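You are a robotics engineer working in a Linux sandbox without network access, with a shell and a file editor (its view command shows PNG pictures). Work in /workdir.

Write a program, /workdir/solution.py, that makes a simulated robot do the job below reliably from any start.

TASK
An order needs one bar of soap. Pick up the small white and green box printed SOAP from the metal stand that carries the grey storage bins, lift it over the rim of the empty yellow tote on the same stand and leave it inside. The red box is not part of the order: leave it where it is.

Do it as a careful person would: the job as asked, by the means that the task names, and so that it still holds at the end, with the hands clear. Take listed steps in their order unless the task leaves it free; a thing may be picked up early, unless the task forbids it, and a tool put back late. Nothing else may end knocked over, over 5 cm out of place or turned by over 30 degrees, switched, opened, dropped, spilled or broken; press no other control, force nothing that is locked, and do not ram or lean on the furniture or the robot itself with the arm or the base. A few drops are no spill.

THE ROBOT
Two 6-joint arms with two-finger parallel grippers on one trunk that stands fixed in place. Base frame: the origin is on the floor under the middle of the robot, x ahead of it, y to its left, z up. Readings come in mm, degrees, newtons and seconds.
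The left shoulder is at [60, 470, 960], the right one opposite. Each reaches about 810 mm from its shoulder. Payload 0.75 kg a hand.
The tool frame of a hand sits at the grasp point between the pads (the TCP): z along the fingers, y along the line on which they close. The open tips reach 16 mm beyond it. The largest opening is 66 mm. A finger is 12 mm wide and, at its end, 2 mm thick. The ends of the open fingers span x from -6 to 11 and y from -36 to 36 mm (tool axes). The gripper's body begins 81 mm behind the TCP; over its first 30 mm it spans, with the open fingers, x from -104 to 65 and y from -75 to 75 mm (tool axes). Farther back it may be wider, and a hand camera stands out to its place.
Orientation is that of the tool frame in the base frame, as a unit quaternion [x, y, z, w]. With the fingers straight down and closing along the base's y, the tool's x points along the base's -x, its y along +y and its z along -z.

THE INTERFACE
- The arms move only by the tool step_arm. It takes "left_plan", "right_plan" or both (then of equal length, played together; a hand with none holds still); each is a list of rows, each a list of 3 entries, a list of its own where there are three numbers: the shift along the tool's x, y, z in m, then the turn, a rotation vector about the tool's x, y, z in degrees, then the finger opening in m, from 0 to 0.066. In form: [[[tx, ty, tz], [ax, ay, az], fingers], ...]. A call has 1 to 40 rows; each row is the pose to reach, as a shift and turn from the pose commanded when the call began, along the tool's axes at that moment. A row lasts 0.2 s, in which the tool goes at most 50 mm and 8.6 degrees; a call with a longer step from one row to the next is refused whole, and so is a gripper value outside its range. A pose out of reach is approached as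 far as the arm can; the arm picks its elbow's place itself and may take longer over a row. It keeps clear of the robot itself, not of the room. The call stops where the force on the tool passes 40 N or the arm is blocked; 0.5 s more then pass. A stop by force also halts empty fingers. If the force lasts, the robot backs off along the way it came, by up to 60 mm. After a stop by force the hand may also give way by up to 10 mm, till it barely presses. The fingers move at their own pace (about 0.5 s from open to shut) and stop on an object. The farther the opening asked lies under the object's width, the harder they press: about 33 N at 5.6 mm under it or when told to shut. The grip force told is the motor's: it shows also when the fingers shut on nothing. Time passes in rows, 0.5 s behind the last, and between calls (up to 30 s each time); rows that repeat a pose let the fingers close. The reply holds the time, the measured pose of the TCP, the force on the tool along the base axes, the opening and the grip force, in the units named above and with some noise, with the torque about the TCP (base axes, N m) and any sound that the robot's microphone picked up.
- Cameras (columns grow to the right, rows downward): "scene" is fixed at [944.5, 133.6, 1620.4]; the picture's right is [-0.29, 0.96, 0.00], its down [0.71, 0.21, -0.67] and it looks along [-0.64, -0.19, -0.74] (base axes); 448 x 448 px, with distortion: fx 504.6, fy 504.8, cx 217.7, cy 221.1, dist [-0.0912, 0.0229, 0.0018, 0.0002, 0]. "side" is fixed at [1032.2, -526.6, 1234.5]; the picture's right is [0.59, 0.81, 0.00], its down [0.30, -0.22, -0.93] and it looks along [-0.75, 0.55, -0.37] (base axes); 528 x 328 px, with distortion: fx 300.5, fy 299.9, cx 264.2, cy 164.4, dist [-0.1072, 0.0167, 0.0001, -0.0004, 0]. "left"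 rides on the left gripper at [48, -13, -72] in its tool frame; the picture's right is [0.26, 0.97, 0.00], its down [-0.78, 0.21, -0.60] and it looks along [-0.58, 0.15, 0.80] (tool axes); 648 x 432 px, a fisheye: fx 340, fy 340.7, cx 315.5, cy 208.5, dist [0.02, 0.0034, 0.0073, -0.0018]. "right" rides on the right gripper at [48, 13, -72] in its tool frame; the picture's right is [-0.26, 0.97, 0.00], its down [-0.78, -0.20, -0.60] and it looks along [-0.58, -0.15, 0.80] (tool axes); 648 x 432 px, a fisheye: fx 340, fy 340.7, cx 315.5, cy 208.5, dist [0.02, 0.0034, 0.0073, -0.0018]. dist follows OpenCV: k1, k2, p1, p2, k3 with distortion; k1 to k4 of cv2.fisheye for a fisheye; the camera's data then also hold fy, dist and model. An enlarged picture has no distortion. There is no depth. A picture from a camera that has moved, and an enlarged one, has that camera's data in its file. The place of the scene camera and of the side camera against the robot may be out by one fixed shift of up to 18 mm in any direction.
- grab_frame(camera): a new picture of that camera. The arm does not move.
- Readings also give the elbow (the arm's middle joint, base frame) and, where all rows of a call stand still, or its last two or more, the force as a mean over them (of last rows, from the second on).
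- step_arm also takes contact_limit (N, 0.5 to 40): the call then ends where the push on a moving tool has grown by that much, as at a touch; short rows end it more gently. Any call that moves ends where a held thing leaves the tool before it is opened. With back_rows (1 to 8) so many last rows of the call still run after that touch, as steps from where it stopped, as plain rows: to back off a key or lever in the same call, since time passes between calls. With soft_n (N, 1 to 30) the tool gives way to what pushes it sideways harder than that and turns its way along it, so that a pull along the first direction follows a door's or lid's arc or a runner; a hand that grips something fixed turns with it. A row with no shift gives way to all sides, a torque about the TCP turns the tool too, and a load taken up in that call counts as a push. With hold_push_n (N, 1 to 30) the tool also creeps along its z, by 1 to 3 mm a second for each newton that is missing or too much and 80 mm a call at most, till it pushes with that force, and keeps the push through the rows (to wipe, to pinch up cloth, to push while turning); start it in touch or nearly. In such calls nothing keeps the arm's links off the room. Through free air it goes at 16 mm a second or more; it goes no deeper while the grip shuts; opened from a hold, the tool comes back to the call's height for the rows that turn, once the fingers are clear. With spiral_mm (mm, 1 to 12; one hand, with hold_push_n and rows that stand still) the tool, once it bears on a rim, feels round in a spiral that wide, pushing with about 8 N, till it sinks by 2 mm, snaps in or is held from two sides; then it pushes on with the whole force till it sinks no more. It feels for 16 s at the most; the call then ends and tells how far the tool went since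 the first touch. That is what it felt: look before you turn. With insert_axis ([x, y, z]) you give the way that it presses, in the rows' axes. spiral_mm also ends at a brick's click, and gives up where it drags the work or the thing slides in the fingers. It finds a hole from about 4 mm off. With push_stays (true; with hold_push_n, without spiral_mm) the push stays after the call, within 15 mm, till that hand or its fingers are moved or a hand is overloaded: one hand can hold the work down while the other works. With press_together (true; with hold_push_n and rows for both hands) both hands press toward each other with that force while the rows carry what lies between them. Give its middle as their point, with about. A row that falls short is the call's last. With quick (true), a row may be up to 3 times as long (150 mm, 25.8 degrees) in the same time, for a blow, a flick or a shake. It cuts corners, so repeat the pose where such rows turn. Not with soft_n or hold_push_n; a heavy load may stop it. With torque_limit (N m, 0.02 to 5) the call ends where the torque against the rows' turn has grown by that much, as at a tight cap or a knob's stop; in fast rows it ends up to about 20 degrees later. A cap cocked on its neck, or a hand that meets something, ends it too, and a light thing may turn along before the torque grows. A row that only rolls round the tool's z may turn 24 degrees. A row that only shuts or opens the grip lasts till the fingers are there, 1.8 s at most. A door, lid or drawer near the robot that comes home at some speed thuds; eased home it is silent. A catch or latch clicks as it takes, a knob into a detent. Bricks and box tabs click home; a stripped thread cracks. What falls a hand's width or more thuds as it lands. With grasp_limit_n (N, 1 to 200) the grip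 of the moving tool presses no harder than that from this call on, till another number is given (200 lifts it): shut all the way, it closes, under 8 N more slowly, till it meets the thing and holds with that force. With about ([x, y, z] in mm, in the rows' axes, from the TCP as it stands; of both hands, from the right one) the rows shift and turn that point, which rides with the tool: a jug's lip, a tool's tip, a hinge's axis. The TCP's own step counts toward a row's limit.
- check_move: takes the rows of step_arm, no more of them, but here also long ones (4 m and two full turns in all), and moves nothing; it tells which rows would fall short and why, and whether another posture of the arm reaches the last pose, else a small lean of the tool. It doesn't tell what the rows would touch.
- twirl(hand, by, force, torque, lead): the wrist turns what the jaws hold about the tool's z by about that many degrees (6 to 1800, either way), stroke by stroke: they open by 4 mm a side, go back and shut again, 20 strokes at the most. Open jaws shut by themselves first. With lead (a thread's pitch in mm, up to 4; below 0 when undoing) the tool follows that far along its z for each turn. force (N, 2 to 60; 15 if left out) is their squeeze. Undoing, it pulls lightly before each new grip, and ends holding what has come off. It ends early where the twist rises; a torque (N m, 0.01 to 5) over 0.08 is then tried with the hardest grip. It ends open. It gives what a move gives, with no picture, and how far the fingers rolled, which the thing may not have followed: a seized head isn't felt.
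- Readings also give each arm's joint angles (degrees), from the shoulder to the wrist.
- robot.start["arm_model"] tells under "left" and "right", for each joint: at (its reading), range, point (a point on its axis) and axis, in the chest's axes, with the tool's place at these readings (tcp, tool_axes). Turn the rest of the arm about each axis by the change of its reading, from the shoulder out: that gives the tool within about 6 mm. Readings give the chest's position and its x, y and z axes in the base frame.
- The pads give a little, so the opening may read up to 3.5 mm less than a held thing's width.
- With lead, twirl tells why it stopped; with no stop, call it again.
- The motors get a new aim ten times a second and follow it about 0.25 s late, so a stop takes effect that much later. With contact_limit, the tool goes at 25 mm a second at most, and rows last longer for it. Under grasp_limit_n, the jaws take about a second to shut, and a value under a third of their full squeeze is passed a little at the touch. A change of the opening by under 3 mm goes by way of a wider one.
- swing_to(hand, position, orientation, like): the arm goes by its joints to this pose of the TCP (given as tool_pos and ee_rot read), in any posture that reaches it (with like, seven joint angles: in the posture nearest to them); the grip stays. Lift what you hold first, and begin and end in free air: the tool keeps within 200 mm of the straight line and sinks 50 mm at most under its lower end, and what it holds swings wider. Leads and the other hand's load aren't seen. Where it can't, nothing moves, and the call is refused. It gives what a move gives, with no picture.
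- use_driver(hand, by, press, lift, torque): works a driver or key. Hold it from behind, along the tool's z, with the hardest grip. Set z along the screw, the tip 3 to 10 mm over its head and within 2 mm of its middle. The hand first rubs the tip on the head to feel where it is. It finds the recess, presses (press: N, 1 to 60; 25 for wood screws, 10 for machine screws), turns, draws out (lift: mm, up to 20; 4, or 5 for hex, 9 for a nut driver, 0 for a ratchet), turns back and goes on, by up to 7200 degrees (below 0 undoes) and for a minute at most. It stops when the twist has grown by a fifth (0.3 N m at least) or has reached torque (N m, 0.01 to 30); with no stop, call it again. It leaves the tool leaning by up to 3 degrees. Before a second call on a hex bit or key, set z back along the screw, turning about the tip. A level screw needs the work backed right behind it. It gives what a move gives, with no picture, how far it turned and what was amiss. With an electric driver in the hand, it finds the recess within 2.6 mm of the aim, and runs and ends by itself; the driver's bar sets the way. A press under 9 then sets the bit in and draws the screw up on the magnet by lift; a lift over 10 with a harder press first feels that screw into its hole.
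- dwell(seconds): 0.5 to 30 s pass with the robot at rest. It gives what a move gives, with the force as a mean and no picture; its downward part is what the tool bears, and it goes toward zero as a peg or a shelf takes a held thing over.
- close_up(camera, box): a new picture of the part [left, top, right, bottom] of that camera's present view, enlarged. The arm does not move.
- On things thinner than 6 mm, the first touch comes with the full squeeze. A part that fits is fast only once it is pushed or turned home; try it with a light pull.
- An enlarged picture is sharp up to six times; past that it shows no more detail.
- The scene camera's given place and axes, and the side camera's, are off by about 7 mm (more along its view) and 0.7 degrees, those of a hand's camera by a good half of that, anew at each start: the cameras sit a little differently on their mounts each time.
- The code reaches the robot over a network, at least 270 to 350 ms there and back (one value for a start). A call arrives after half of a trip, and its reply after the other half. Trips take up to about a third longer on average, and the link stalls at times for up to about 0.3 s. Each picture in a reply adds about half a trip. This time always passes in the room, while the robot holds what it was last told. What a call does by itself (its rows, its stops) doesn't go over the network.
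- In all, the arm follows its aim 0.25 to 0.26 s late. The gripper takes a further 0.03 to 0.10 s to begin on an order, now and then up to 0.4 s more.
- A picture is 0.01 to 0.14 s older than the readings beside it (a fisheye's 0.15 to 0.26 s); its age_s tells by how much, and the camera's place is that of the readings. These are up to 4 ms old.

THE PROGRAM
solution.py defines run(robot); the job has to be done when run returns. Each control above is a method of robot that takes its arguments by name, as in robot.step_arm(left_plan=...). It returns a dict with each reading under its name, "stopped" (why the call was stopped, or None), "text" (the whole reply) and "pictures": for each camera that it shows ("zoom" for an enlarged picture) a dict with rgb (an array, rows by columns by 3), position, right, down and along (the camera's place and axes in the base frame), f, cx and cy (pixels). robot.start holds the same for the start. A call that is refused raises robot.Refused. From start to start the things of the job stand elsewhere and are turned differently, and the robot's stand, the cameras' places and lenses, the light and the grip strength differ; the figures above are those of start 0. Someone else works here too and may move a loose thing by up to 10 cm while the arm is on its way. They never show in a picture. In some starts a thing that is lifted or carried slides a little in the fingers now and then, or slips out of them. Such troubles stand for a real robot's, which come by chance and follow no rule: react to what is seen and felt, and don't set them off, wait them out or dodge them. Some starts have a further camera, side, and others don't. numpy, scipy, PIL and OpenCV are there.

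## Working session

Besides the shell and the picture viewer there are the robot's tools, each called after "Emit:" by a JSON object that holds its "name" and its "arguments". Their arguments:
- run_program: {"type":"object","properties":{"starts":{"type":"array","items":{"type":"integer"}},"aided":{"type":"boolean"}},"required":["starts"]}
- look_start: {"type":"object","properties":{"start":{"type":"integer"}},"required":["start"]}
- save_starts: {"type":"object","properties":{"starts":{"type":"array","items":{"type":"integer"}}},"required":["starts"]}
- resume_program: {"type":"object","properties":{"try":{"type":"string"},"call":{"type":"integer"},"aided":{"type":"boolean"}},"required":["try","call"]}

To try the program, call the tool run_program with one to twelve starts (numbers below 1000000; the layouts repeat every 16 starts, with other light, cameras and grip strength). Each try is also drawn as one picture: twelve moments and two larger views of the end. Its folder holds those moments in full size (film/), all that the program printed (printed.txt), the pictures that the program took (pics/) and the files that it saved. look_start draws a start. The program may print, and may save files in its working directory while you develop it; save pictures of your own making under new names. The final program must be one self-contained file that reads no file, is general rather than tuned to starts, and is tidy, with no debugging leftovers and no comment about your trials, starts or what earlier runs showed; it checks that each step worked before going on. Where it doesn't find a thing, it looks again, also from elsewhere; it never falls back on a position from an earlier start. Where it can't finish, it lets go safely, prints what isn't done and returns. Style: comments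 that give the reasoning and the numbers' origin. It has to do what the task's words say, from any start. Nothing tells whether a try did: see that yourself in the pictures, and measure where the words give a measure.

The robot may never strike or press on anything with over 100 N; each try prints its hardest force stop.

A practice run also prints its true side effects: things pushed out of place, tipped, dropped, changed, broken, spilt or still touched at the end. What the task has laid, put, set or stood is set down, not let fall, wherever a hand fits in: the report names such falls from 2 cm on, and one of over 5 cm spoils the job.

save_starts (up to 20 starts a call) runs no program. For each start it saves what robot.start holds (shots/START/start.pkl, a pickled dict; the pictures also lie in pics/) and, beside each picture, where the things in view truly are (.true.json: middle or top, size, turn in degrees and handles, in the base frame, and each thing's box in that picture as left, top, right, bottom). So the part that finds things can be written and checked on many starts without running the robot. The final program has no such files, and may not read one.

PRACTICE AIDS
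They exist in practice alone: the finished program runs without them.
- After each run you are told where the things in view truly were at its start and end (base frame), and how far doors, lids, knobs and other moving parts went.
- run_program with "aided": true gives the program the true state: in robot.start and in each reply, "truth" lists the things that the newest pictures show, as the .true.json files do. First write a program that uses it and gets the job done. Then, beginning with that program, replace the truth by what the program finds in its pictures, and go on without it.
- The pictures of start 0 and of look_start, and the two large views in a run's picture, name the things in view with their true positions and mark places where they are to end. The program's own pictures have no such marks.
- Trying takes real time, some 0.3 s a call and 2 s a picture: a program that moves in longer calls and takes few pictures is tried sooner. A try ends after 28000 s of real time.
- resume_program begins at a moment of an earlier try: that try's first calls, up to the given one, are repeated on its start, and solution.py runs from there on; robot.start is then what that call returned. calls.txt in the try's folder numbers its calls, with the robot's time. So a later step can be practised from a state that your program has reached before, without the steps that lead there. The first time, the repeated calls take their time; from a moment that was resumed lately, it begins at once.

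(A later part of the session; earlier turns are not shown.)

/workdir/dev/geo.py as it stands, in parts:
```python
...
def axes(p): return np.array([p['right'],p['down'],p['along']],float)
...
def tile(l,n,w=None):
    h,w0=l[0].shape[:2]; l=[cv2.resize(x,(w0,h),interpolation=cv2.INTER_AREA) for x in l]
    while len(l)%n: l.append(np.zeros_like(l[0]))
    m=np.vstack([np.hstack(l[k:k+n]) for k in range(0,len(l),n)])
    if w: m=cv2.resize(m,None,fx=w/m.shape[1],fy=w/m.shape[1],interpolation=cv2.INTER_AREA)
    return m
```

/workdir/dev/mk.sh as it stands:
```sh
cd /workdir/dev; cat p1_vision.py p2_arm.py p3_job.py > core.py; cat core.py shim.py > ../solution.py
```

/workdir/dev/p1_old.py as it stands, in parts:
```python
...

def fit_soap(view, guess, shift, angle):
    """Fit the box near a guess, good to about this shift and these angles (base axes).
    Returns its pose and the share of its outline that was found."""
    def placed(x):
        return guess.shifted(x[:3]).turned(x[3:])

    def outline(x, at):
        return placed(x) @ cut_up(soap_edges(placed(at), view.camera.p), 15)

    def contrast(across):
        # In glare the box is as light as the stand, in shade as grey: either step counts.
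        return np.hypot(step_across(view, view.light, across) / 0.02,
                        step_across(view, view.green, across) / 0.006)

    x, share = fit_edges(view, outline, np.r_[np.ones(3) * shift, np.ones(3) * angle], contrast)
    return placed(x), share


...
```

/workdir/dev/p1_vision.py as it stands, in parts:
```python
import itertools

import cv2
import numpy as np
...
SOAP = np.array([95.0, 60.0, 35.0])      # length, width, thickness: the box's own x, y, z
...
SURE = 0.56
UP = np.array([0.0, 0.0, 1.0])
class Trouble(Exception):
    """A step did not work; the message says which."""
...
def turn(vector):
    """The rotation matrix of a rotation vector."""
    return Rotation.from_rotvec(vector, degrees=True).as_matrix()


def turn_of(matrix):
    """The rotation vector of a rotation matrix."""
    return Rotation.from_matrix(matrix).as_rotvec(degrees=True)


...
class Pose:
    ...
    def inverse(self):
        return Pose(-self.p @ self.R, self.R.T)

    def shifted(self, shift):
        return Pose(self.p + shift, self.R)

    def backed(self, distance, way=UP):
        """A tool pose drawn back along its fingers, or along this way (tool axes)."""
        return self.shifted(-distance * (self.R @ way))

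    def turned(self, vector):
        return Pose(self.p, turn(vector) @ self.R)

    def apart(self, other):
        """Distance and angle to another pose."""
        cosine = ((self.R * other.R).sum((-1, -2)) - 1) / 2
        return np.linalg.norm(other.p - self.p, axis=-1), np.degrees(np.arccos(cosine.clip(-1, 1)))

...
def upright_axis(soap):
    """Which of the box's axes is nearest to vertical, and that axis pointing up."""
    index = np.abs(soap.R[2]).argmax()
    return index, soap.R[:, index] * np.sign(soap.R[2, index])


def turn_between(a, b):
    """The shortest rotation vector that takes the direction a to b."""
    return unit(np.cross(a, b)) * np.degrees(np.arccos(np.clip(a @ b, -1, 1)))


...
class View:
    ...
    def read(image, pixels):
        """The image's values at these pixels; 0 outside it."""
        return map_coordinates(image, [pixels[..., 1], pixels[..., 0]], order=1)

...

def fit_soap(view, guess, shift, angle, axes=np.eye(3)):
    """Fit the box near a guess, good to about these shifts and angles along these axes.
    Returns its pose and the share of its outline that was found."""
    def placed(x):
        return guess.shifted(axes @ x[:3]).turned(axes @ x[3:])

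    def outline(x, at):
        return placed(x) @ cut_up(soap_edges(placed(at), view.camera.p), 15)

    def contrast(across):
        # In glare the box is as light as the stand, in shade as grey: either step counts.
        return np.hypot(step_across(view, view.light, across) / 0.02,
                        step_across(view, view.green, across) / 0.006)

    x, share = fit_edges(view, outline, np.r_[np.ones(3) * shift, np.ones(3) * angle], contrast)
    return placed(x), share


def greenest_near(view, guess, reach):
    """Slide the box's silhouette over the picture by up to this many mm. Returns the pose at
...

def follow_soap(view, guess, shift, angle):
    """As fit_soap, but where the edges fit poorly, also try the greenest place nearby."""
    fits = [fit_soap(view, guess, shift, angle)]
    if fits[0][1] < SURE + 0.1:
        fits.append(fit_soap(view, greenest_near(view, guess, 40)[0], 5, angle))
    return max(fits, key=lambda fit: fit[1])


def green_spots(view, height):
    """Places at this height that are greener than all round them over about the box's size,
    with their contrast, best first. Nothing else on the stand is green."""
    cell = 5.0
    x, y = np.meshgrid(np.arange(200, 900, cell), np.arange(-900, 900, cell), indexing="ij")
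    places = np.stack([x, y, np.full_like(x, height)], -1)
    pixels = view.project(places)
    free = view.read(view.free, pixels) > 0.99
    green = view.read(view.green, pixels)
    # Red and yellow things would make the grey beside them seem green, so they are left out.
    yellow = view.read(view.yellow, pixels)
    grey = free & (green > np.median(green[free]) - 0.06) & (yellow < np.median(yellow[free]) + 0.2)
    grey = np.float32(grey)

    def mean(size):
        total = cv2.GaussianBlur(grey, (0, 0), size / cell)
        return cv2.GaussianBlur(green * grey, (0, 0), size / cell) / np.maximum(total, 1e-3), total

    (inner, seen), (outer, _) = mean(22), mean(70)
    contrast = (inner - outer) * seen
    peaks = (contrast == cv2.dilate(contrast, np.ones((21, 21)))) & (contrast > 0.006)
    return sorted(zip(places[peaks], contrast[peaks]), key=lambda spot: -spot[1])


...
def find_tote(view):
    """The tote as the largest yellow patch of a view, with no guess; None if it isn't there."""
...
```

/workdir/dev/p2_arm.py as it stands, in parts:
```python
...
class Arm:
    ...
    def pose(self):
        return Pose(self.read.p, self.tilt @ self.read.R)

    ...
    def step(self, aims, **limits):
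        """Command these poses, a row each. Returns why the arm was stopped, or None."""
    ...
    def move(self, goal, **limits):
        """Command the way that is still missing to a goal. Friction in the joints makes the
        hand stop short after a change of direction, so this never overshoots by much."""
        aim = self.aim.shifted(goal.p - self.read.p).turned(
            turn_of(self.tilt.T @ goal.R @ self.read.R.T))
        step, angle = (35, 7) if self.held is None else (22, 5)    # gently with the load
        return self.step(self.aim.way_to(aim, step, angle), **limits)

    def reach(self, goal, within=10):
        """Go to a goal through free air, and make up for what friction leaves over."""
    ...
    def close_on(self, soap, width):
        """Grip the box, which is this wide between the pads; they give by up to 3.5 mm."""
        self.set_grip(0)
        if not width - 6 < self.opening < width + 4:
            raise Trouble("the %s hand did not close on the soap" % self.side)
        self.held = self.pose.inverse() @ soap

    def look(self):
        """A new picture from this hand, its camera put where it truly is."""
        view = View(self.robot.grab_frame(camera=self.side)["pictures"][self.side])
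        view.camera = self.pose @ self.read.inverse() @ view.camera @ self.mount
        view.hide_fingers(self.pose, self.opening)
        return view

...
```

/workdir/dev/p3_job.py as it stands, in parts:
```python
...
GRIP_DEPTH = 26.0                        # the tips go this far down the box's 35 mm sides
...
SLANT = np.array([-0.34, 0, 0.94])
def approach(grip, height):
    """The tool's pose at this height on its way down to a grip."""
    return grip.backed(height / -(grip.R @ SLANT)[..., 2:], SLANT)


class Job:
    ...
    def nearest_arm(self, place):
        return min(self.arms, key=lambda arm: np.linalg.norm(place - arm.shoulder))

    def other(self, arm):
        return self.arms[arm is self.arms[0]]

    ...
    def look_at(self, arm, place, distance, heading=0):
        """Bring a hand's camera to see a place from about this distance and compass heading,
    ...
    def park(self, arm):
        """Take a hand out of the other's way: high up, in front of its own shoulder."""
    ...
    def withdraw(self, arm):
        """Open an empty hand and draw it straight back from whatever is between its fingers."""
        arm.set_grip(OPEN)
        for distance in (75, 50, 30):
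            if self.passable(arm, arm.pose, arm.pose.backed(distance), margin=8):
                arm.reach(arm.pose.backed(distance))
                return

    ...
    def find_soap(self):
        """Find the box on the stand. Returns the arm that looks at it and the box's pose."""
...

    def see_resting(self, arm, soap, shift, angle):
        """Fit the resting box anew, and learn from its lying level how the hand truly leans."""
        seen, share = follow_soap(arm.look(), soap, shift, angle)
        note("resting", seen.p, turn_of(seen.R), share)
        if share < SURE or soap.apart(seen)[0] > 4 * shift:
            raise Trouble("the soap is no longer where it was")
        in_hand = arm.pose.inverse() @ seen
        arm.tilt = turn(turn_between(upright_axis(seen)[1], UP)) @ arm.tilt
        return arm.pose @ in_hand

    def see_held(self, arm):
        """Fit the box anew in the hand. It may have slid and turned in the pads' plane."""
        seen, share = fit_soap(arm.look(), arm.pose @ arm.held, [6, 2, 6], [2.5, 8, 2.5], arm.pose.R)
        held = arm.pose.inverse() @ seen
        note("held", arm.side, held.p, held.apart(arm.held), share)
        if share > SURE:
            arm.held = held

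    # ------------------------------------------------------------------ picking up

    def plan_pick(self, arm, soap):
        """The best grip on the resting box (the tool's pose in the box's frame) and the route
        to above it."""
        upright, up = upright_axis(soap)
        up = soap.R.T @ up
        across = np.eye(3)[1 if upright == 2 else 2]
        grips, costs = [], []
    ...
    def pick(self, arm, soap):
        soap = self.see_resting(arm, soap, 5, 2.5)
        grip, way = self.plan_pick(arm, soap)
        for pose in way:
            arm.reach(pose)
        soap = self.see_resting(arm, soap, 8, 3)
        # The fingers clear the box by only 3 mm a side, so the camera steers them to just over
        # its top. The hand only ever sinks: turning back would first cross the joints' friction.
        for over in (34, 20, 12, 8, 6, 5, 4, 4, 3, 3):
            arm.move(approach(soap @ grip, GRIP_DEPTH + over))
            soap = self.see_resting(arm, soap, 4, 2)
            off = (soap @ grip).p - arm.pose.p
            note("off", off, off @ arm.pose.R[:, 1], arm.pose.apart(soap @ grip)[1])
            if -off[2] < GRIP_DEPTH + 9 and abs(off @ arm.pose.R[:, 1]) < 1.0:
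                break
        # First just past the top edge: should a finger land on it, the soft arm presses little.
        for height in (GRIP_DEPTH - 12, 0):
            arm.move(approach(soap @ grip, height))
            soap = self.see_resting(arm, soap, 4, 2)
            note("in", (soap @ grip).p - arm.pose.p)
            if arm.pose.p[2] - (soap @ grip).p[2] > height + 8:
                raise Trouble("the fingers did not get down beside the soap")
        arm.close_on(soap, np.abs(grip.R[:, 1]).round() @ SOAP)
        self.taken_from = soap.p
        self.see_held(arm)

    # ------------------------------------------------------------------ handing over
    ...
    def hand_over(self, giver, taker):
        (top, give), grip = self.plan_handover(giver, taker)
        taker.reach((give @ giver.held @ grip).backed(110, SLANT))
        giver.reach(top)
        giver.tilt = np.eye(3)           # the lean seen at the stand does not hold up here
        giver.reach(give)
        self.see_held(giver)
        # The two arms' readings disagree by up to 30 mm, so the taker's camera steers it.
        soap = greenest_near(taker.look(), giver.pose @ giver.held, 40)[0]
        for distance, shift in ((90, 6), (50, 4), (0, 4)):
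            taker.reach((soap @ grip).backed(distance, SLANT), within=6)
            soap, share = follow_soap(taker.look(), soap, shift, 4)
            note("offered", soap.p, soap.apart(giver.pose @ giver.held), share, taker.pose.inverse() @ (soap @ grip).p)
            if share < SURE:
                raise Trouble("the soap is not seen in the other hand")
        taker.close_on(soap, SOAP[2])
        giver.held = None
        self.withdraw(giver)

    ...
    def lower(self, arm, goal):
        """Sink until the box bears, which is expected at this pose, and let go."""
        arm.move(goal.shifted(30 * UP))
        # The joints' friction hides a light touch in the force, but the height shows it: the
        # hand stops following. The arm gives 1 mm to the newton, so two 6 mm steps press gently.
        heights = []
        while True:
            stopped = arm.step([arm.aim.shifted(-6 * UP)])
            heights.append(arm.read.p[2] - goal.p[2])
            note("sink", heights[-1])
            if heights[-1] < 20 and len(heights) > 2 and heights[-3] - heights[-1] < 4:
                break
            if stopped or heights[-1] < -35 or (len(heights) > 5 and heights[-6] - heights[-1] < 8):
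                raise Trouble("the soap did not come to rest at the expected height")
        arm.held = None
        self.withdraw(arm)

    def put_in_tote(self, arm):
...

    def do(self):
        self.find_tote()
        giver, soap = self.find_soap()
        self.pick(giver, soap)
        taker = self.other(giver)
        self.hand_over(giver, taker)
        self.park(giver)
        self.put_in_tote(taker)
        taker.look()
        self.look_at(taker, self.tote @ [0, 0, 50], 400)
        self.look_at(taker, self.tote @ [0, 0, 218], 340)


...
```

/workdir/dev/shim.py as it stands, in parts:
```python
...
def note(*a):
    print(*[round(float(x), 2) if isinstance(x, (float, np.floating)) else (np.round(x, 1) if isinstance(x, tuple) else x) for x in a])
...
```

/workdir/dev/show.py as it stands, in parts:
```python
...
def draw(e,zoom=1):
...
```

```bash
cd /workdir/dev; cat ../runs/006_start1/calls.txt | tail -8; python3 - <<'E'
import pickle,show
from geo import *
l=[]
for r in ('006_start1','006_start7'):
    log=pickle.load(open(f'../runs/{r}/log.pkl','rb'))
    l+=[show.draw(e) for e in log[-3:]]
cv2.imwrite('v.png',tile(l,3,1600))
E
```

```text
23 21.2 s grab_frame
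24 22.5 s step_arm
25 22.9 s grab_frame
26 24.8 s step_arm
27 25.2 s grab_frame
28 28.4 s step_arm
29 29.5 s step_arm
30 31.9 s step_arm
```

View /workdir/dev/v.png

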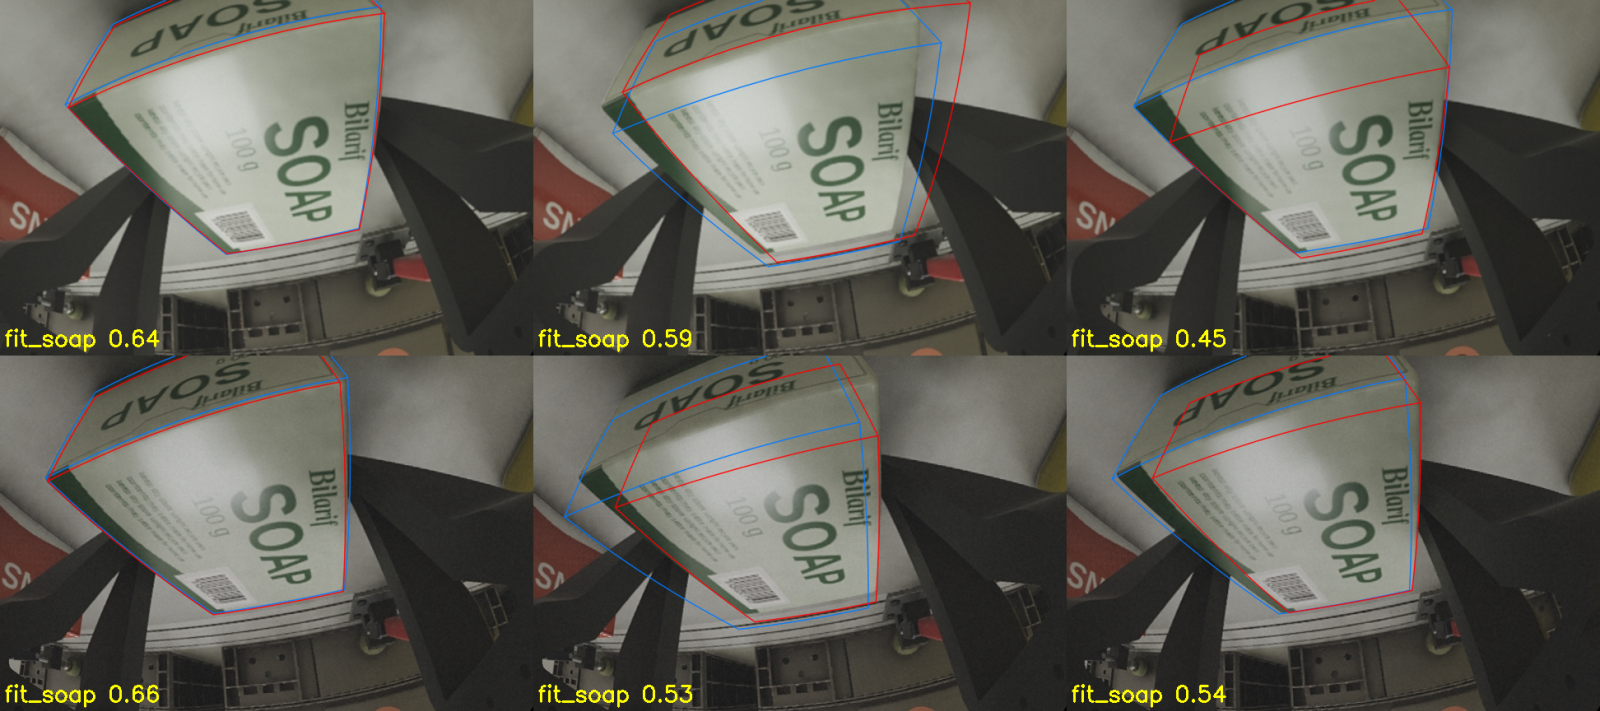

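View /workdir/runs/006_start1/film.png

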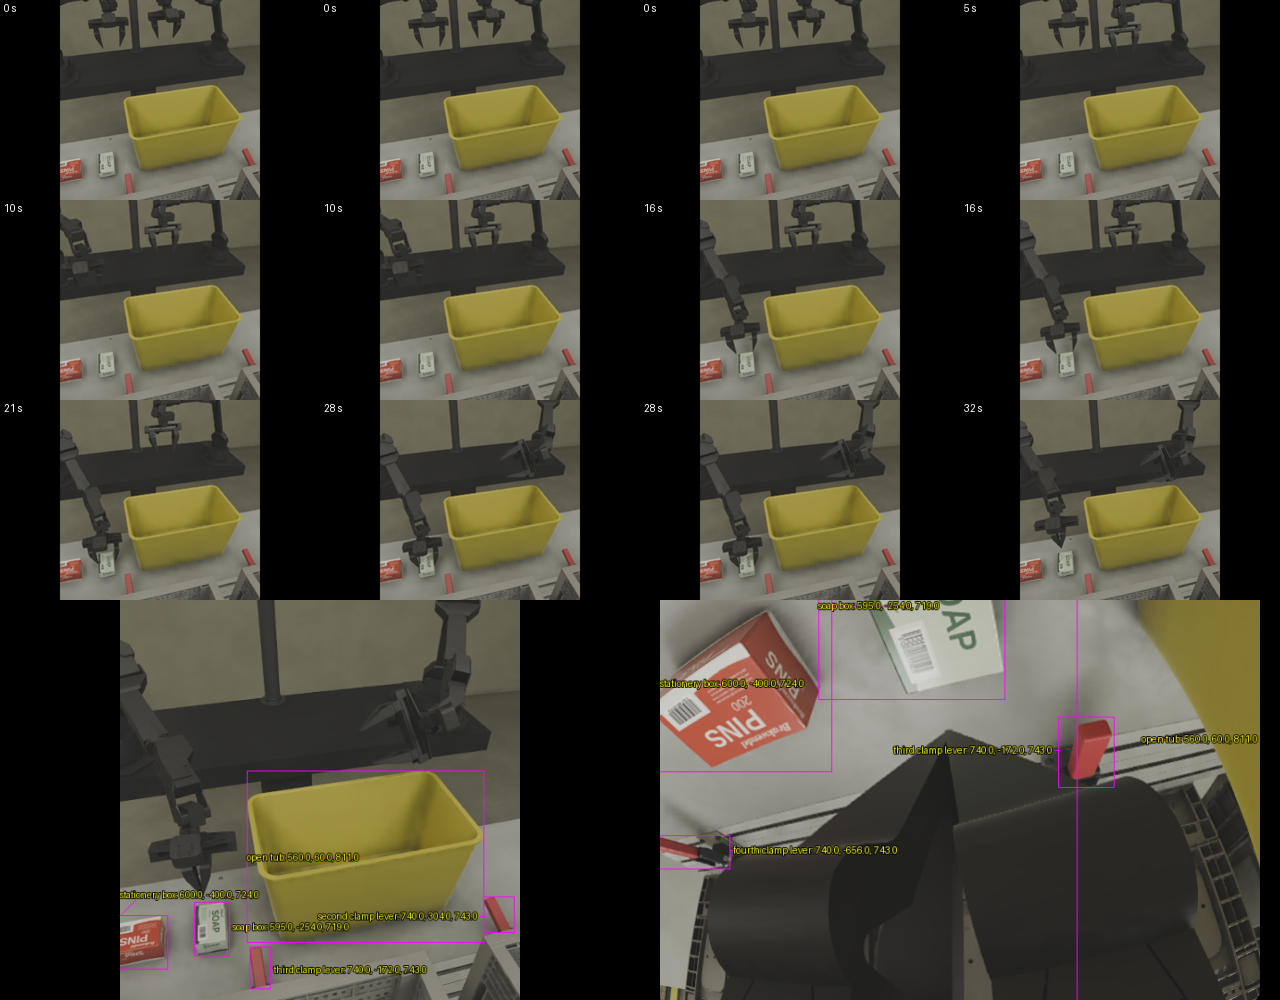

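```bash
cd /workdir/dev; python3 - <<'E'
s=open('p1_vision.py').read()
a=s.index('def follow_soap'); b=s.index('def green_spots')
s=s[:a]+'''def seek_soap(view, guess, shift, angle):
    """As fit_soap, but also from the greenest place nearby. For views of the whole box."""
    fits = [fit_soap(view, start, shift, angle) for start in (guess, greenest_near(view, guess, 40)[0])]
    return max(fits, key=lambda fit: fit[1])


'''+s[b:]
s=s.replace('''def fit_soap(view, guess, shift, angle, axes=np.eye(3)):
    """Fit the box near a guess, good to about these shifts and angles along these axes.''','''def fit_soap(view, guess, shift, angle):
    """Fit the box near a guess, good to about this shift and these angles (base axes).''').replace("guess.shifted(axes @ x[:3]).turned(axes @ x[3:])","guess.shifted(x[:3]).turned(x[3:])")
open('p1_vision.py','w').write(s)

s=open('p3_job.py').read()
a=s.index('    def see_resting'); b=s.index('    # ------------------------------------------------------------------ picking up')
s=s[:a]+'''    def see_resting(self, arm, soap, fit, shift, angle):
        """Fit the resting box anew, and learn from its lying level how the hand truly leans."""
        seen, share = fit(arm.look(), soap, shift, angle)
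        note("resting", seen.p, turn_of(seen.R), share)
        if share < SURE:
            raise Trouble("the soap is no longer where it was")
        in_hand = arm.pose.inverse() @ seen
        arm.tilt = turn(turn_between(upright_axis(seen)[1], UP)) @ arm.tilt
        return arm.pose @ in_hand

'''+s[b:]
s=s.replace("self.see_resting(arm, soap, 5, 2.5)","self.see_resting(arm, soap, fit_soap, 5, 2.5)")
s=s.replace("self.see_resting(arm, soap, 8, 3)","self.see_resting(arm, soap, seek_soap, 7, 3)")
s=s.replace('''            arm.move(approach(soap @ grip, GRIP_DEPTH + over))
            soap = self.see_resting(arm, soap, 4, 2)''','''            arm.move(approach(soap @ grip, GRIP_DEPTH + over))
            soap = self.see_resting(arm, soap, fit_soap, 3, 2)''')
s=s.replace('''            arm.move(approach(soap @ grip, height))
            soap = self.see_resting(arm, soap, 4, 2)
''','''            arm.move(approach(soap @ grip, height))
''')
s=s.replace('''        self.taken_from = soap.p
        self.see_held(arm)
''','''        self.taken_from = soap.p
''')
a=s.index('        self.see_held(giver)'); b=s.index('        taker.close_on(soap, SOAP[2])')
s=s[:a]+'''        # The two arms' readings disagree by up to 30 mm, and the box may have slid in the
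        # giver's fingers, so the taker's camera steers it.
        soap = giver.pose @ giver.held
        for distance, fit, shift, angle in ((80, seek_soap, 6, 6), (45, seek_soap, 4, 4), (0, fit_soap, 3, 3)):
            soap, share = fit(taker.look(), soap, shift, angle)
            note("offered", soap.p, soap.apart(giver.pose @ giver.held), share, taker.pose.inverse() @ (soap @ grip).p)
            if share < SURE:
                raise Trouble("the soap is not seen in the other hand")
            taker.reach((soap @ grip).backed(distance, SLANT), within=6)
        note("taken", taker.pose.inverse() @ (soap @ grip).p)
'''+s[b:]
s=s.replace('''        self.see_held(arm)
''','')
s=s.replace("arm.move(goal.shifted(30 * UP))","arm.move(goal.shifted(40 * UP))").replace("heights[-1] < 20 and","heights[-1] < 32 and")
a=s.index('    def do(self):')
s=s[:a]+'''    # ------------------------------------------------------------------ the whole

    def soap_in_tote(self):
        arm = self.nearest_arm(self.tote.p)
        self.look_at(arm, self.tote @ [0, 0, 50], 400)
        return False

    def attempt(self):
        """Carry the job on from the state that it is in."""
        if self.holder is None:
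            self.find_tote()
            if self.taken_from is not None and self.soap_in_tote():
                return
            self.pick(*self.find_soap())
        giver = self.holder
        if upright_axis(giver.held)[0] != 0:
            self.hand_over(giver, self.other(giver))
        self.park(self.other(self.holder))
        self.put_in_tote(self.holder)
        self.soap_in_tote()

    def regroup(self):
        """After a mishap, get the empty hands out of whatever they were near."""
        for arm in self.arms:
            with suppress(Trouble, self.robot.Refused):
                arm.step([arm.aim])      # a fresh reading tells whether it still holds the box
        for arm in self.arms:
            if arm.held is None:
                with suppress(Trouble, self.robot.Refused):
                    self.withdraw(arm)
                    arm.tilt = np.eye(3)
                    self.park(arm)


def run(robot):
    job = Job(robot)
    for _ in range(3):
        try:
            job.attempt()
            print("The soap is in the tote.")
            return
        except (Trouble, robot.Refused) as trouble:
            print("Setback:", trouble)
            job.regroup()
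    print("Not done: the soap is not in the tote.")
'''
open('p3_job.py','w').write(s)
s=open('p1_vision.py').read()
s=s.replace("import itertools\n","import itertools\nfrom contextlib import suppress\n",1)
open('p1_vision.py','w').write(s)
E
sh mk.sh
```

```text
(no output)
```

Emit:
{"name": "run_program", "arguments": {"starts": [1,7], "aided": true}}

```text
start 1: the program ran to its end; ended at 83 s after 63 calls; force stops 0; side effects: none; picture: runs/007_start1/film.png
truly, at the start (base frame, mm): soap box middle [600.0, -250.0, 719.0], turned 0.0 degrees; open tub middle [560.0, 60.0, 811.0], turned 0.0 degrees
truly, at the end (base frame, mm): soap box middle [558.0, 132.0, 753.0], turned 96.0 degrees; open tub middle [560.0, 60.0, 811.0], turned 0.0 degrees; stationery box middle [600.0, -400.0, 724.0], turned -90.0 degrees
truly, parts that move: third clamp lever turns from 0 (shut) to 100 (open) degrees: -0 at the start, -0 to -0 on the way, -0 at the end; third clamp plunger slides from -1 (shut) to 24 (open) mm: 0.4 at the start, 0.4 to 0.4 on the way, 0.4 at the end; third clamp tip slides from 0 (shut) to 5 (open) mm: 2 at the start, 2 to 2 on the way, 2 at the end; fourth clamp lever turns from 0 (shut) to 100 (open) degrees: -0 at the start, -0 to -0 on the way, -0 at the end; second clamp lever turns from 0 (shut) to 100 (open) degrees: -0 at the start, -0 to -0 on the way, -0 at the end
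] 0.03
  #45 l t=61 rows=12 [551.4, 127.4, 908.9] F [-26  19   0] o 33.8 J [37 51 38 -6 83 37]  
      TRUE soap box [552.0, 132.0, 877.0] 165.0 88 [826.0, 928.0]
      TRUE soap box [552.0, 132.0, 877.0] 166.0 88 [826.0, 928.0]
rim [552.7   50.67 702.34] 0.13
  #47 l t=63 rows=4 [553.4, 129.0, 838.8] F [ 4 -3  4] o 33.8 J [37 53 48 -7 70 38]  
      TRUE soap box [554.0, 134.0, 802.0] 167.0 89 [751.0, 853.0]
  #48 l t=64 rows=1 [552.4, 129.7, 828.5] F [-14  13   2] o 33.8 J [37 54 48 -7 70 38]  
      TRUE soap box [553.0, 135.0, 791.0] 170.0 89 [741.0, 842.0]
sink 36.87
  #49 l t=65 rows=1 [554.1, 128.2, 825.6] F [0 1 5] o 33.8 J [37 54 48 -7 69 38]  
      TRUE soap box [555.0, 134.0, 788.0] 168.0 89 [738.0, 839.0]
sink 33.97
  #50 l t=66 rows=1 [554.6, 128.0, 819.5] F [0 0 4] o 33.8 J [37 55 48 -7 68 39]  
      TRUE soap box [555.0, 133.0, 783.0] 167.0 89 [732.0, 833.0]
sink 27.87
  #51 l t=67 rows=1 [554.5, 127.7, 814.1] F [ 4 -3  4] o 33.8 J [37 55 49 -7 67 39]  
      TRUE soap box [555.0, 133.0, 774.0] 166.0 88 [724.0, 825.0]
sink 22.47
  #52 l t=68 rows=1 [554.0, 128.1, 808.4] F [ 4 -3  4] o 33.8 J [37 55 49 -7 67 39]  
      TRUE soap box [555.0, 133.0, 769.0] 166.0 89 [718.0, 820.0]
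sink 16.77
  #53 l t=70 rows=1 [554.1, 127.9, 801.9] F [ 4 -2  4] o 33.8 J [37 56 50 -7 66 39]  
      TRUE soap box [555.0, 133.0, 762.0] 167.0 89 [711.0, 813.0]
sink 10.27
  #54 l t=70 rows=1 [553.2, 128.8, 796.2] F [ 4 -3  6] o 33.8 J [37 56 50 -7 65 39]  
      TRUE soap box [554.0, 134.0, 757.0] 167.0 89 [706.0, 807.0]
sink 4.57
  #55 l t=72 rows=1 [554.1, 128.4, 796.1] F [-4  3 10] o 33.8 J [37 56 51 -7 65 39]  
      TRUE soap box [555.0, 134.0, 757.0] 166.0 88 [706.0, 807.0]
sink 4.47
  #56 l t=73 rows=1 [556.2, 127.4, 795.3] F [-16  14  13] o 33.8 J [37 56 50 -8 64 39]  
      TRUE soap box [556.0, 133.0, 756.0] 165.0 89 [706.0, 806.0]
sink 3.67
  #57 l t=74 rows=3 [554.4, 128.6, 783.9] F [-4  3  5] o 65.8 J [37 57 50 -8 64 40]  
      TRUE soap box [558.0, 132.0, 753.0] 96.0 90 [706.0, 801.0]
  #58 l t=76 rows=3 [538.5, 132.8, 831.6] F [ 24 -18  -5] o 65.8 J [38 51 53 -8 70 40]  
  #59 l t=77 rows=1 [537.9, 131.2, 854.0] F [ 3 -2 -8] o 65.8 J [38 49 52 -7 71 40]  
  #60 l t=79 rows=5 [494.4, 162.2, 1001.5] F [ 1  1 -8] o 65.8 J [38 31 57 -7 84 38]  
  #61 l t=81 rows=6 [346.0, 49.5, 999.0] F [ 3 -4 -2] o 65.8 J [ 61  25  68 -14  79  63]  
  #62 l t=82 rows=1 [344.6, 48.1, 992.6] F [  6 -11   6] o 65.8 J [ 61  25  70 -14  78  63]  
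The soap is in the tote.

start 7: the program ran to its end; ended at 87 s after 66 calls; force stops 0; side effects: none; picture: runs/007_start7/film.png
truly, at the start (base frame, mm): soap box middle [450.0, -200.0, 719.0], turned 0.0 degrees; open tub middle [410.0, 110.0, 811.0], turned 0.0 degrees
truly, at the end (base frame, mm): soap box middle [413.0, 124.0, 753.0], turned 52.0 degrees; open tub middle [410.0, 110.0, 811.0], turned 0.0 degrees; stationery box middle [450.0, -350.0, 724.0], turned -90.0 degrees
truly, parts that move: third clamp lever turns from 0 (shut) to 100 (open) degrees: -0 at the start, -0 to -0 on the way, -0 at the end; third clamp plunger slides from -1 (shut) to 24 (open) mm: 0.4 at the start, 0.4 to 0.4 on the way, 0.4 at the end; third clamp tip slides from 0 (shut) to 5 (open) mm: 2 at the start, 2 to 2 on the way, 2 at the end; fourth clamp lever turns from 0 (shut) to 100 (open) degrees: -0 at the start, -0 to -0 on the way, -0 at the end; second clamp lever turns from 0 (shut) to 100 (open) degrees: -0 at the start, -0 to -0 on the way, -0 at the end; second clamp plunger slides from -1 (shut) to 24 (open) mm: 0.4 at the start, 0.4 to 0.4 on the way, 0.4 at the end; second clamp tip slides from 0 (shut) to 5 (open) mm: 2 at the start, 2 to 2 on the way, 2 at the end
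5  33  83   0  61 -45]  
      TRUE soap box [411.0, 126.0, 807.0] 172.0 92 [759.0, 855.0]
sink 53.5
  #50 l t=66 rows=1 [407.1, 121.6, 839.1] F [ 4 -4  4] o 34.0 J [ 45  34  84   0  60 -45]  
      TRUE soap box [411.0, 126.0, 801.0] 171.0 93 [753.0, 850.0]
sink 47.9
  #51 l t=67 rows=1 [407.0, 121.9, 832.8] F [ 4 -5  4] o 34.0 J [ 45  34  84   0  59 -45]  
      TRUE soap box [411.0, 126.0, 795.0] 171.0 92 [747.0, 844.0]
sink 41.6
  #52 l t=68 rows=1 [407.3, 121.8, 826.8] F [ 4 -4  4] o 34.0 J [ 45  35  84   0  58 -45]  
      TRUE soap box [411.0, 126.0, 789.0] 171.0 92 [740.0, 837.0]
sink 35.6
  #53 l t=69 rows=1 [407.7, 121.3, 820.4] F [ 4 -4  4] o 34.0 J [ 45  36  84   0  58 -45]  
      TRUE soap box [411.0, 126.0, 783.0] 170.0 92 [734.0, 831.0]
sink 29.2
  #54 l t=70 rows=1 [407.1, 121.7, 814.7] F [ 4 -4  5] o 34.0 J [ 45  36  85   0  57 -44]  
      TRUE soap box [411.0, 126.0, 777.0] 170.0 92 [729.0, 825.0]
sink 23.5
  #55 l t=71 rows=1 [407.4, 121.7, 808.4] F [ 4 -4  4] o 34.0 J [ 45  37  85   0  56 -44]  
      TRUE soap box [411.0, 126.0, 770.0] 170.0 92 [722.0, 819.0]
sink 17.2
  #56 l t=72 rows=1 [407.7, 121.3, 802.5] F [ 6 -4  5] o 34.0 J [ 45  37  85   0  55 -44]  
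      TRUE soap box [411.0, 126.0, 765.0] 169.0 92 [716.0, 813.0]
sink 11.3
  #57 l t=74 rows=1 [407.4, 121.5, 797.0] F [ 4 -3  5] o 34.0 J [ 45  38  85   0  54 -44]  
      TRUE soap box [411.0, 126.0, 759.0] 168.0 92 [711.0, 807.0]
sink 5.8
  #58 l t=74 rows=1 [407.2, 121.8, 792.2] F [ 3 -2  8] o 34.0 J [ 45  38  85   0  54 -44]  
      TRUE soap box [410.0, 126.0, 754.0] 170.0 92 [706.0, 803.0]
sink 1.0
  #59 l t=76 rows=1 [408.2, 120.7, 791.7] F [ 0  1 15] o 34.0 J [ 45  38  85   0  53 -44]  
      TRUE soap box [411.0, 125.0, 754.0] 180.0 92 [706.0, 802.0]
sink 0.5
  #60 l t=77 rows=1 [410.4, 120.0, 790.8] F [ 1  1 19] o 34.2 J [ 45  39  85  -1  52 -44]  
      TRUE soap box [413.0, 124.0, 754.0] -172.0 91 [706.0, 801.0]
sink -0.4
  #61 l t=78 rows=3 [407.5, 121.2, 778.9] F [ 3 -3  6] o 66.1 J [ 45  40  85   0  52 -45]  
      TRUE soap box [413.0, 124.0, 753.0] 52.0 90 [706.0, 801.0]
  #62 l t=80 rows=3 [398.6, 130.6, 830.6] F [-4  3 -8] o 66.1 J [ 45  34  85   0  61 -45]  
  #63 l t=81 rows=1 [406.2, 123.4, 853.4] F [-2  3 -9] o 66.1 J [ 45  32  83   0  62 -45]  
  #64 l t=83 rows=6 [410.0, 120.1, 1035.6] F [ -5   4 -10] o 66.1 J [ 45  26  57   0  93 -45]  
  #65 l t=86 rows=13 [267.6, 103.9, 1038.4] F [ 10 -17   6] o 66.1 J [61 13 77 -1 91 61]  
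The soap is in the tote.
```

```bash
cd /workdir/dev; grep -v "TRUE\|sink" ../runs/007_start1/printed.txt | sed -n '24,60p'; grep -v "TRUE\|sink" ../runs/007_start7/printed.txt | sed -n '24,62p'; ls ../runs/007_start1/pics | tail -8; python3 - <<'E'
import pickle,show,glob
from geo import *
l=[]
for r in ('007_start1','007_start7'):
    log=pickle.load(open(f'../runs/{r}/log.pkl','rb'))
    l+=[show.draw(e) for e in log[-7:]]
    l.append(cv2.imread(sorted(glob.glob(f'../runs/{r}/pics/*left.png'))[-1]))
cv2.imwrite('v.png',tile(l,4,1800))
E
```

```text
  #23 r t=21 rows=1 [600.3, -257.0, 724.2] F [-16  -7   5] o 66.0 J [23 53 75 -7 33 32]  
in [-0.34  0.32 -0.58]
  #24 r t=23 rows=3 [601.2, -257.0, 723.8] F [-12  -5   5] o 59.1 J [23 53 74 -7 33 32]  
handover 1.96 [ 533.44  -32.69 1004.23] [ 0.2   0.8  -0.57] [ 526.75    1.99 1015.68] [ 0.22 -0.84 -0.5 ] 0
  #25 l t=26 rows=9 [467.8, 90.4, 1069.7] F [-2  1  4] o 66.0 J [ 30  13  91  64  44 -21]  
  #26 l t=27 rows=1 [470.9, 90.3, 1053.4] F [ 2 -1  5] o 66.0 J [ 30  15  91  64  44 -22]  
  #27 r t=30 rows=13 [603.0, -257.3, 977.6] F [ 1  1 -8] o 58.4 J [23 36 54 -4 73 28]  
  #28 r t=32 rows=2 [602.6, -256.9, 1006.9] F [19  8  0] o 58.4 J [23 33 54 -4 73 28]  
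  #29 r t=37 rows=22 [532.5, -38.8, 1023.4] F [-18 -10  -3] o 58.4 J [ 31  34  65  53  49 -96]  
  #30 r t=38 rows=1 [534.6, -31.5, 1008.9] F [-1 -2  2] o 58.4 J [ 32  35  65  52  47 -96]  
offered [528.96 -30.35 985.61] [18.8  2.3] 0.72 [-23.52   6.9  112.29]
  #32 l t=40 rows=2 [472.6, 62.3, 1022.6] F [-12   9   0] o 66.0 J [ 34  18  91  64  35 -22]  
  #33 l t=41 rows=1 [474.7, 60.3, 1026.7] F [-13   9   0] o 66.0 J [ 34  19  90  64  35 -21]  
offered [527.16 -30.72 988.86] [16.9  3. ] 0.75 [-26.83  -5.39  72.61]
  #35 l t=43 rows=1 [490.0, 35.1, 1021.2] F [-14  11   0] o 66.0 J [ 36  24  84  64  34 -21]  
offered [526.2  -30.91 989.26] [17.1  1.7] 0.75 [-16.15   0.48  44.79]
  #37 l t=45 rows=2 [517.6, -3.6, 1008.6] F [-17  12  -2] o 66.0 J [ 37  34  70  58  36 -13]  
taken [ 1.44  2.56 -1.07]
  #38 l t=47 rows=3 [520.1, -4.2, 1006.9] F [-6  5  1] o 33.8 J [ 37  34  69  58  36 -13]  
  #39 r t=49 rows=3 [534.7, -31.3, 1006.3] F [-4 -3  1] o 66.0 J [ 33  35  65  52  47 -96]  
  #40 r t=50 rows=3 [519.5, -86.3, 1032.6] F [18  9  0] o 66.0 J [ 28  26  75  53  51 -99]  
  #41 r t=51 rows=1 [518.9, -93.3, 1048.8] F [11  8 -1] o 66.0 J [ 27  24  75  53  51 -99]  
  #42 r t=56 rows=17 [323.3, -367.9, 1030.1] F [12  5  3] o 66.0 J [ 22 -14 111  -1  83  20]  
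  #43 r t=56 rows=1 [318.8, -371.5, 1017.8] F [12  6  4] o 66.0 J [ 21 -15 114   0  81  21]  
set down [552.31 129.97 791.63] [  0.27 -10.29  -0.14] 19.34 0.61 1 [552.31 129.97 910.47]
rim [554.81  54.47 694.94] 0.03
  #45 l t=61 rows=12 [551.4, 127.4, 908.9] F [-26  19   0] o 33.8 J [37 51 38 -6 83 37]  
rim [552.7   50.67 702.34] 0.13
  #47 l t=63 rows=4 [553.4, 129.0, 838.8] F [ 4 -3  4] o 33.8 J [37 53 48 -7 70 38]  
  #48 l t=64 rows=1 [552.4, 129.7, 828.5] F [-14  13   2] o 33.8 J [37 54 48 -7 70 38]  
  #49 l t=65 rows=1 [554.1, 128.2, 825.6] F [0 1 5] o 33.8 J [37 54 48 -7 69 38]  
  #50 l t=66 rows=1 [554.6, 128.0, 819.5] F [0 0 4] o 33.8 J [37 55 48 -7 68 39]  
  #51 l t=67 rows=1 [554.5, 127.7, 814.1] F [ 4 -3  4] o 33.8 J [37 55 49 -7 67 39]  
  #52 l t=68 rows=1 [554.0, 128.1, 808.4] F [ 4 -3  4] o 33.8 J [37 55 49 -7 67 39]  
  #53 l t=70 rows=1 [554.1, 127.9, 801.9] F [ 4 -2  4] o 33.8 J [37 56 50 -7 66 39]  
  #54 l t=70 rows=1 [553.2, 128.8, 796.2] F [ 4 -3  6] o 33.8 J [37 56 50 -7 65 39]  
  #55 l t=72 rows=1 [554.1, 128.4, 796.1] F [-4  3 10] o 33.8 J [37 56 51 -7 65 39]  
  #23 r t=22 rows=1 [423.7, -204.4, 757.6] F [-1  2  5] o 66.1 J [ 42  33 108 -31  28  66]  
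resting [ 451.72 -204.64  718.13] [-0.43  0.23  1.87] 0.72
off [ 26.18  -0.01 -31.56] -0.94 0.58
  #25 r t=23 rows=1 [434.1, -208.2, 737.3] F [-9 -6  6] o 66.1 J [ 41  37 106 -30  27  64]  
in [ 15.78   3.79 -11.26]
  #26 r t=24 rows=1 [449.3, -203.8, 725.3] F [-8 -6  6] o 66.1 J [ 40  40 102 -29  27  63]  
in [ 0.58 -0.61  0.74]
  #27 r t=26 rows=3 [451.6, -202.8, 725.4] F [-2 -1  6] o 58.7 J [ 40  40 102 -30  26  63]  
handover 1.57 [ 412.86   22.74 1004.58] [-0.01  0.92 -0.4 ] [ 420.39   52.23 1024.67] [-0.18 -0.68 -0.71] 0
  #28 l t=29 rows=8 [399.0, 129.7, 1110.4] F [-17   8  -9] o 66.1 J [28 13 75 44 82 26]  
  #29 r t=32 rows=13 [449.7, -204.4, 985.0] F [ 1  1 -9] o 58.7 J [ 40  15  87 -14  66  41]  
  #30 r t=33 rows=1 [452.4, -202.2, 1004.9] F [  0   1 -10] o 58.7 J [ 40  14  85 -14  68  41]  
  #31 r t=38 rows=19 [414.3, 17.6, 1020.8] F [-12 -10  -1] o 58.7 J [ 40  26  84  79  47 -86]  
  #32 r t=39 rows=1 [410.8, 24.0, 1005.1] F [-11 -12   0] o 58.7 J [ 41  28  84  79  47 -87]  
offered [ 416.98   25.28 1013.3 ] [14.7  3.9] 0.7 [-40.74  -9.41 101.65]
  #34 l t=41 rows=1 [407.1, 105.7, 1098.1] F [-16  11  -7] o 66.1 J [31 16 74 45 77 30]  
offered [ 414.03   24.37 1012.66] [13.7  4.2] 0.77 [-26.69   1.44  79.99]
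  #36 l t=43 rows=2 [415.0, 80.8, 1066.9] F [-16  12  -6] o 66.1 J [32 21 72 47 75 28]  
offered [ 413.85   26.66 1011.26] [11.6  4.2] 0.69 [-13.86   1.5   40.91]
  #38 l t=45 rows=2 [421.0, 50.9, 1035.8] F [-17  13  -5] o 66.1 J [35 26 70 47 71 28]  
taken [ 0.23  1.33 -0.3 ]
  #39 l t=46 rows=3 [423.4, 52.3, 1033.0] F [-3  6  1] o 34.2 J [34 27 69 47 72 27]  
  #40 r t=48 rows=3 [411.7, 24.6, 1004.5] F [-6 -6 -1] o 66.1 J [ 41  28  84  78  46 -87]  
  #41 r t=49 rows=3 [416.5, -39.0, 1021.6] F [12 10 -2] o 66.1 J [ 34  21  92  77  52 -88]  
  #42 r t=50 rows=1 [413.0, -45.5, 1033.1] F [13 11 -1] o 66.1 J [ 34  19  93  77  53 -90]  
  #43 r t=54 rows=15 [318.0, -371.1, 1028.4] F [-1  1 -7] o 66.1 J [ 21 -15 112   0  83  20]  
set down [404.91 123.13 791.2 ] [  0.19  -0.57 -89.79] 27.67 0.0 1 [404.91 123.13 899.83]
rim [403.76 102.   705.9 ] 0.08
  #45 l t=60 rows=21 [402.9, 119.0, 887.5] F [ 17 -17   0] o 34.0 J [ 46  32  76   0  73 -44]  
  #46 l t=62 rows=1 [403.5, 120.8, 900.1] F [ 16 -17   0] o 34.0 J [ 46  30  78   0  72 -45]  
rim [396.71 107.74 684.68] 0.05
  #48 l t=64 rows=4 [406.8, 121.3, 851.5] F [ 4 -4  5] o 34.0 J [ 45  33  83   0  62 -45]  
  #49 l t=65 rows=1 [407.0, 121.5, 844.7] F [ 4 -4  6] o 34.0 J [ 45  33  83   0  61 -45]  
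  #50 l t=66 rows=1 [407.1, 121.6, 839.1] F [ 4 -4  4] o 34.0 J [ 45  34  84   0  60 -45]  
  #51 l t=67 rows=1 [407.0, 121.9, 832.8] F [ 4 -5  4] o 34.0 J [ 45  34  84   0  59 -45]  
  #52 l t=68 rows=1 [407.3, 121.8, 826.8] F [ 4 -4  4] o 34.0 J [ 45  35  84   0  58 -45]  
  #53 l t=69 rows=1 [407.7, 121.3, 820.4] F [ 4 -4  4] o 34.0 J [ 45  36  84   0  58 -45]  
  #54 l t=70 rows=1 [407.1, 121.7, 814.7] F [ 4 -4  5] o 34.0 J [ 45  36  85   0  57 -44]  
  #55 l t=71 rows=1 [407.4, 121.7, 808.4] F [ 4 -4  4] o 34.0 J [ 45  37  85   0  56 -44]  
042_left.json
042_left.png
052_left.json
052_left.png
055_left.json
055_left.png
075_left.json
075_left.png
```

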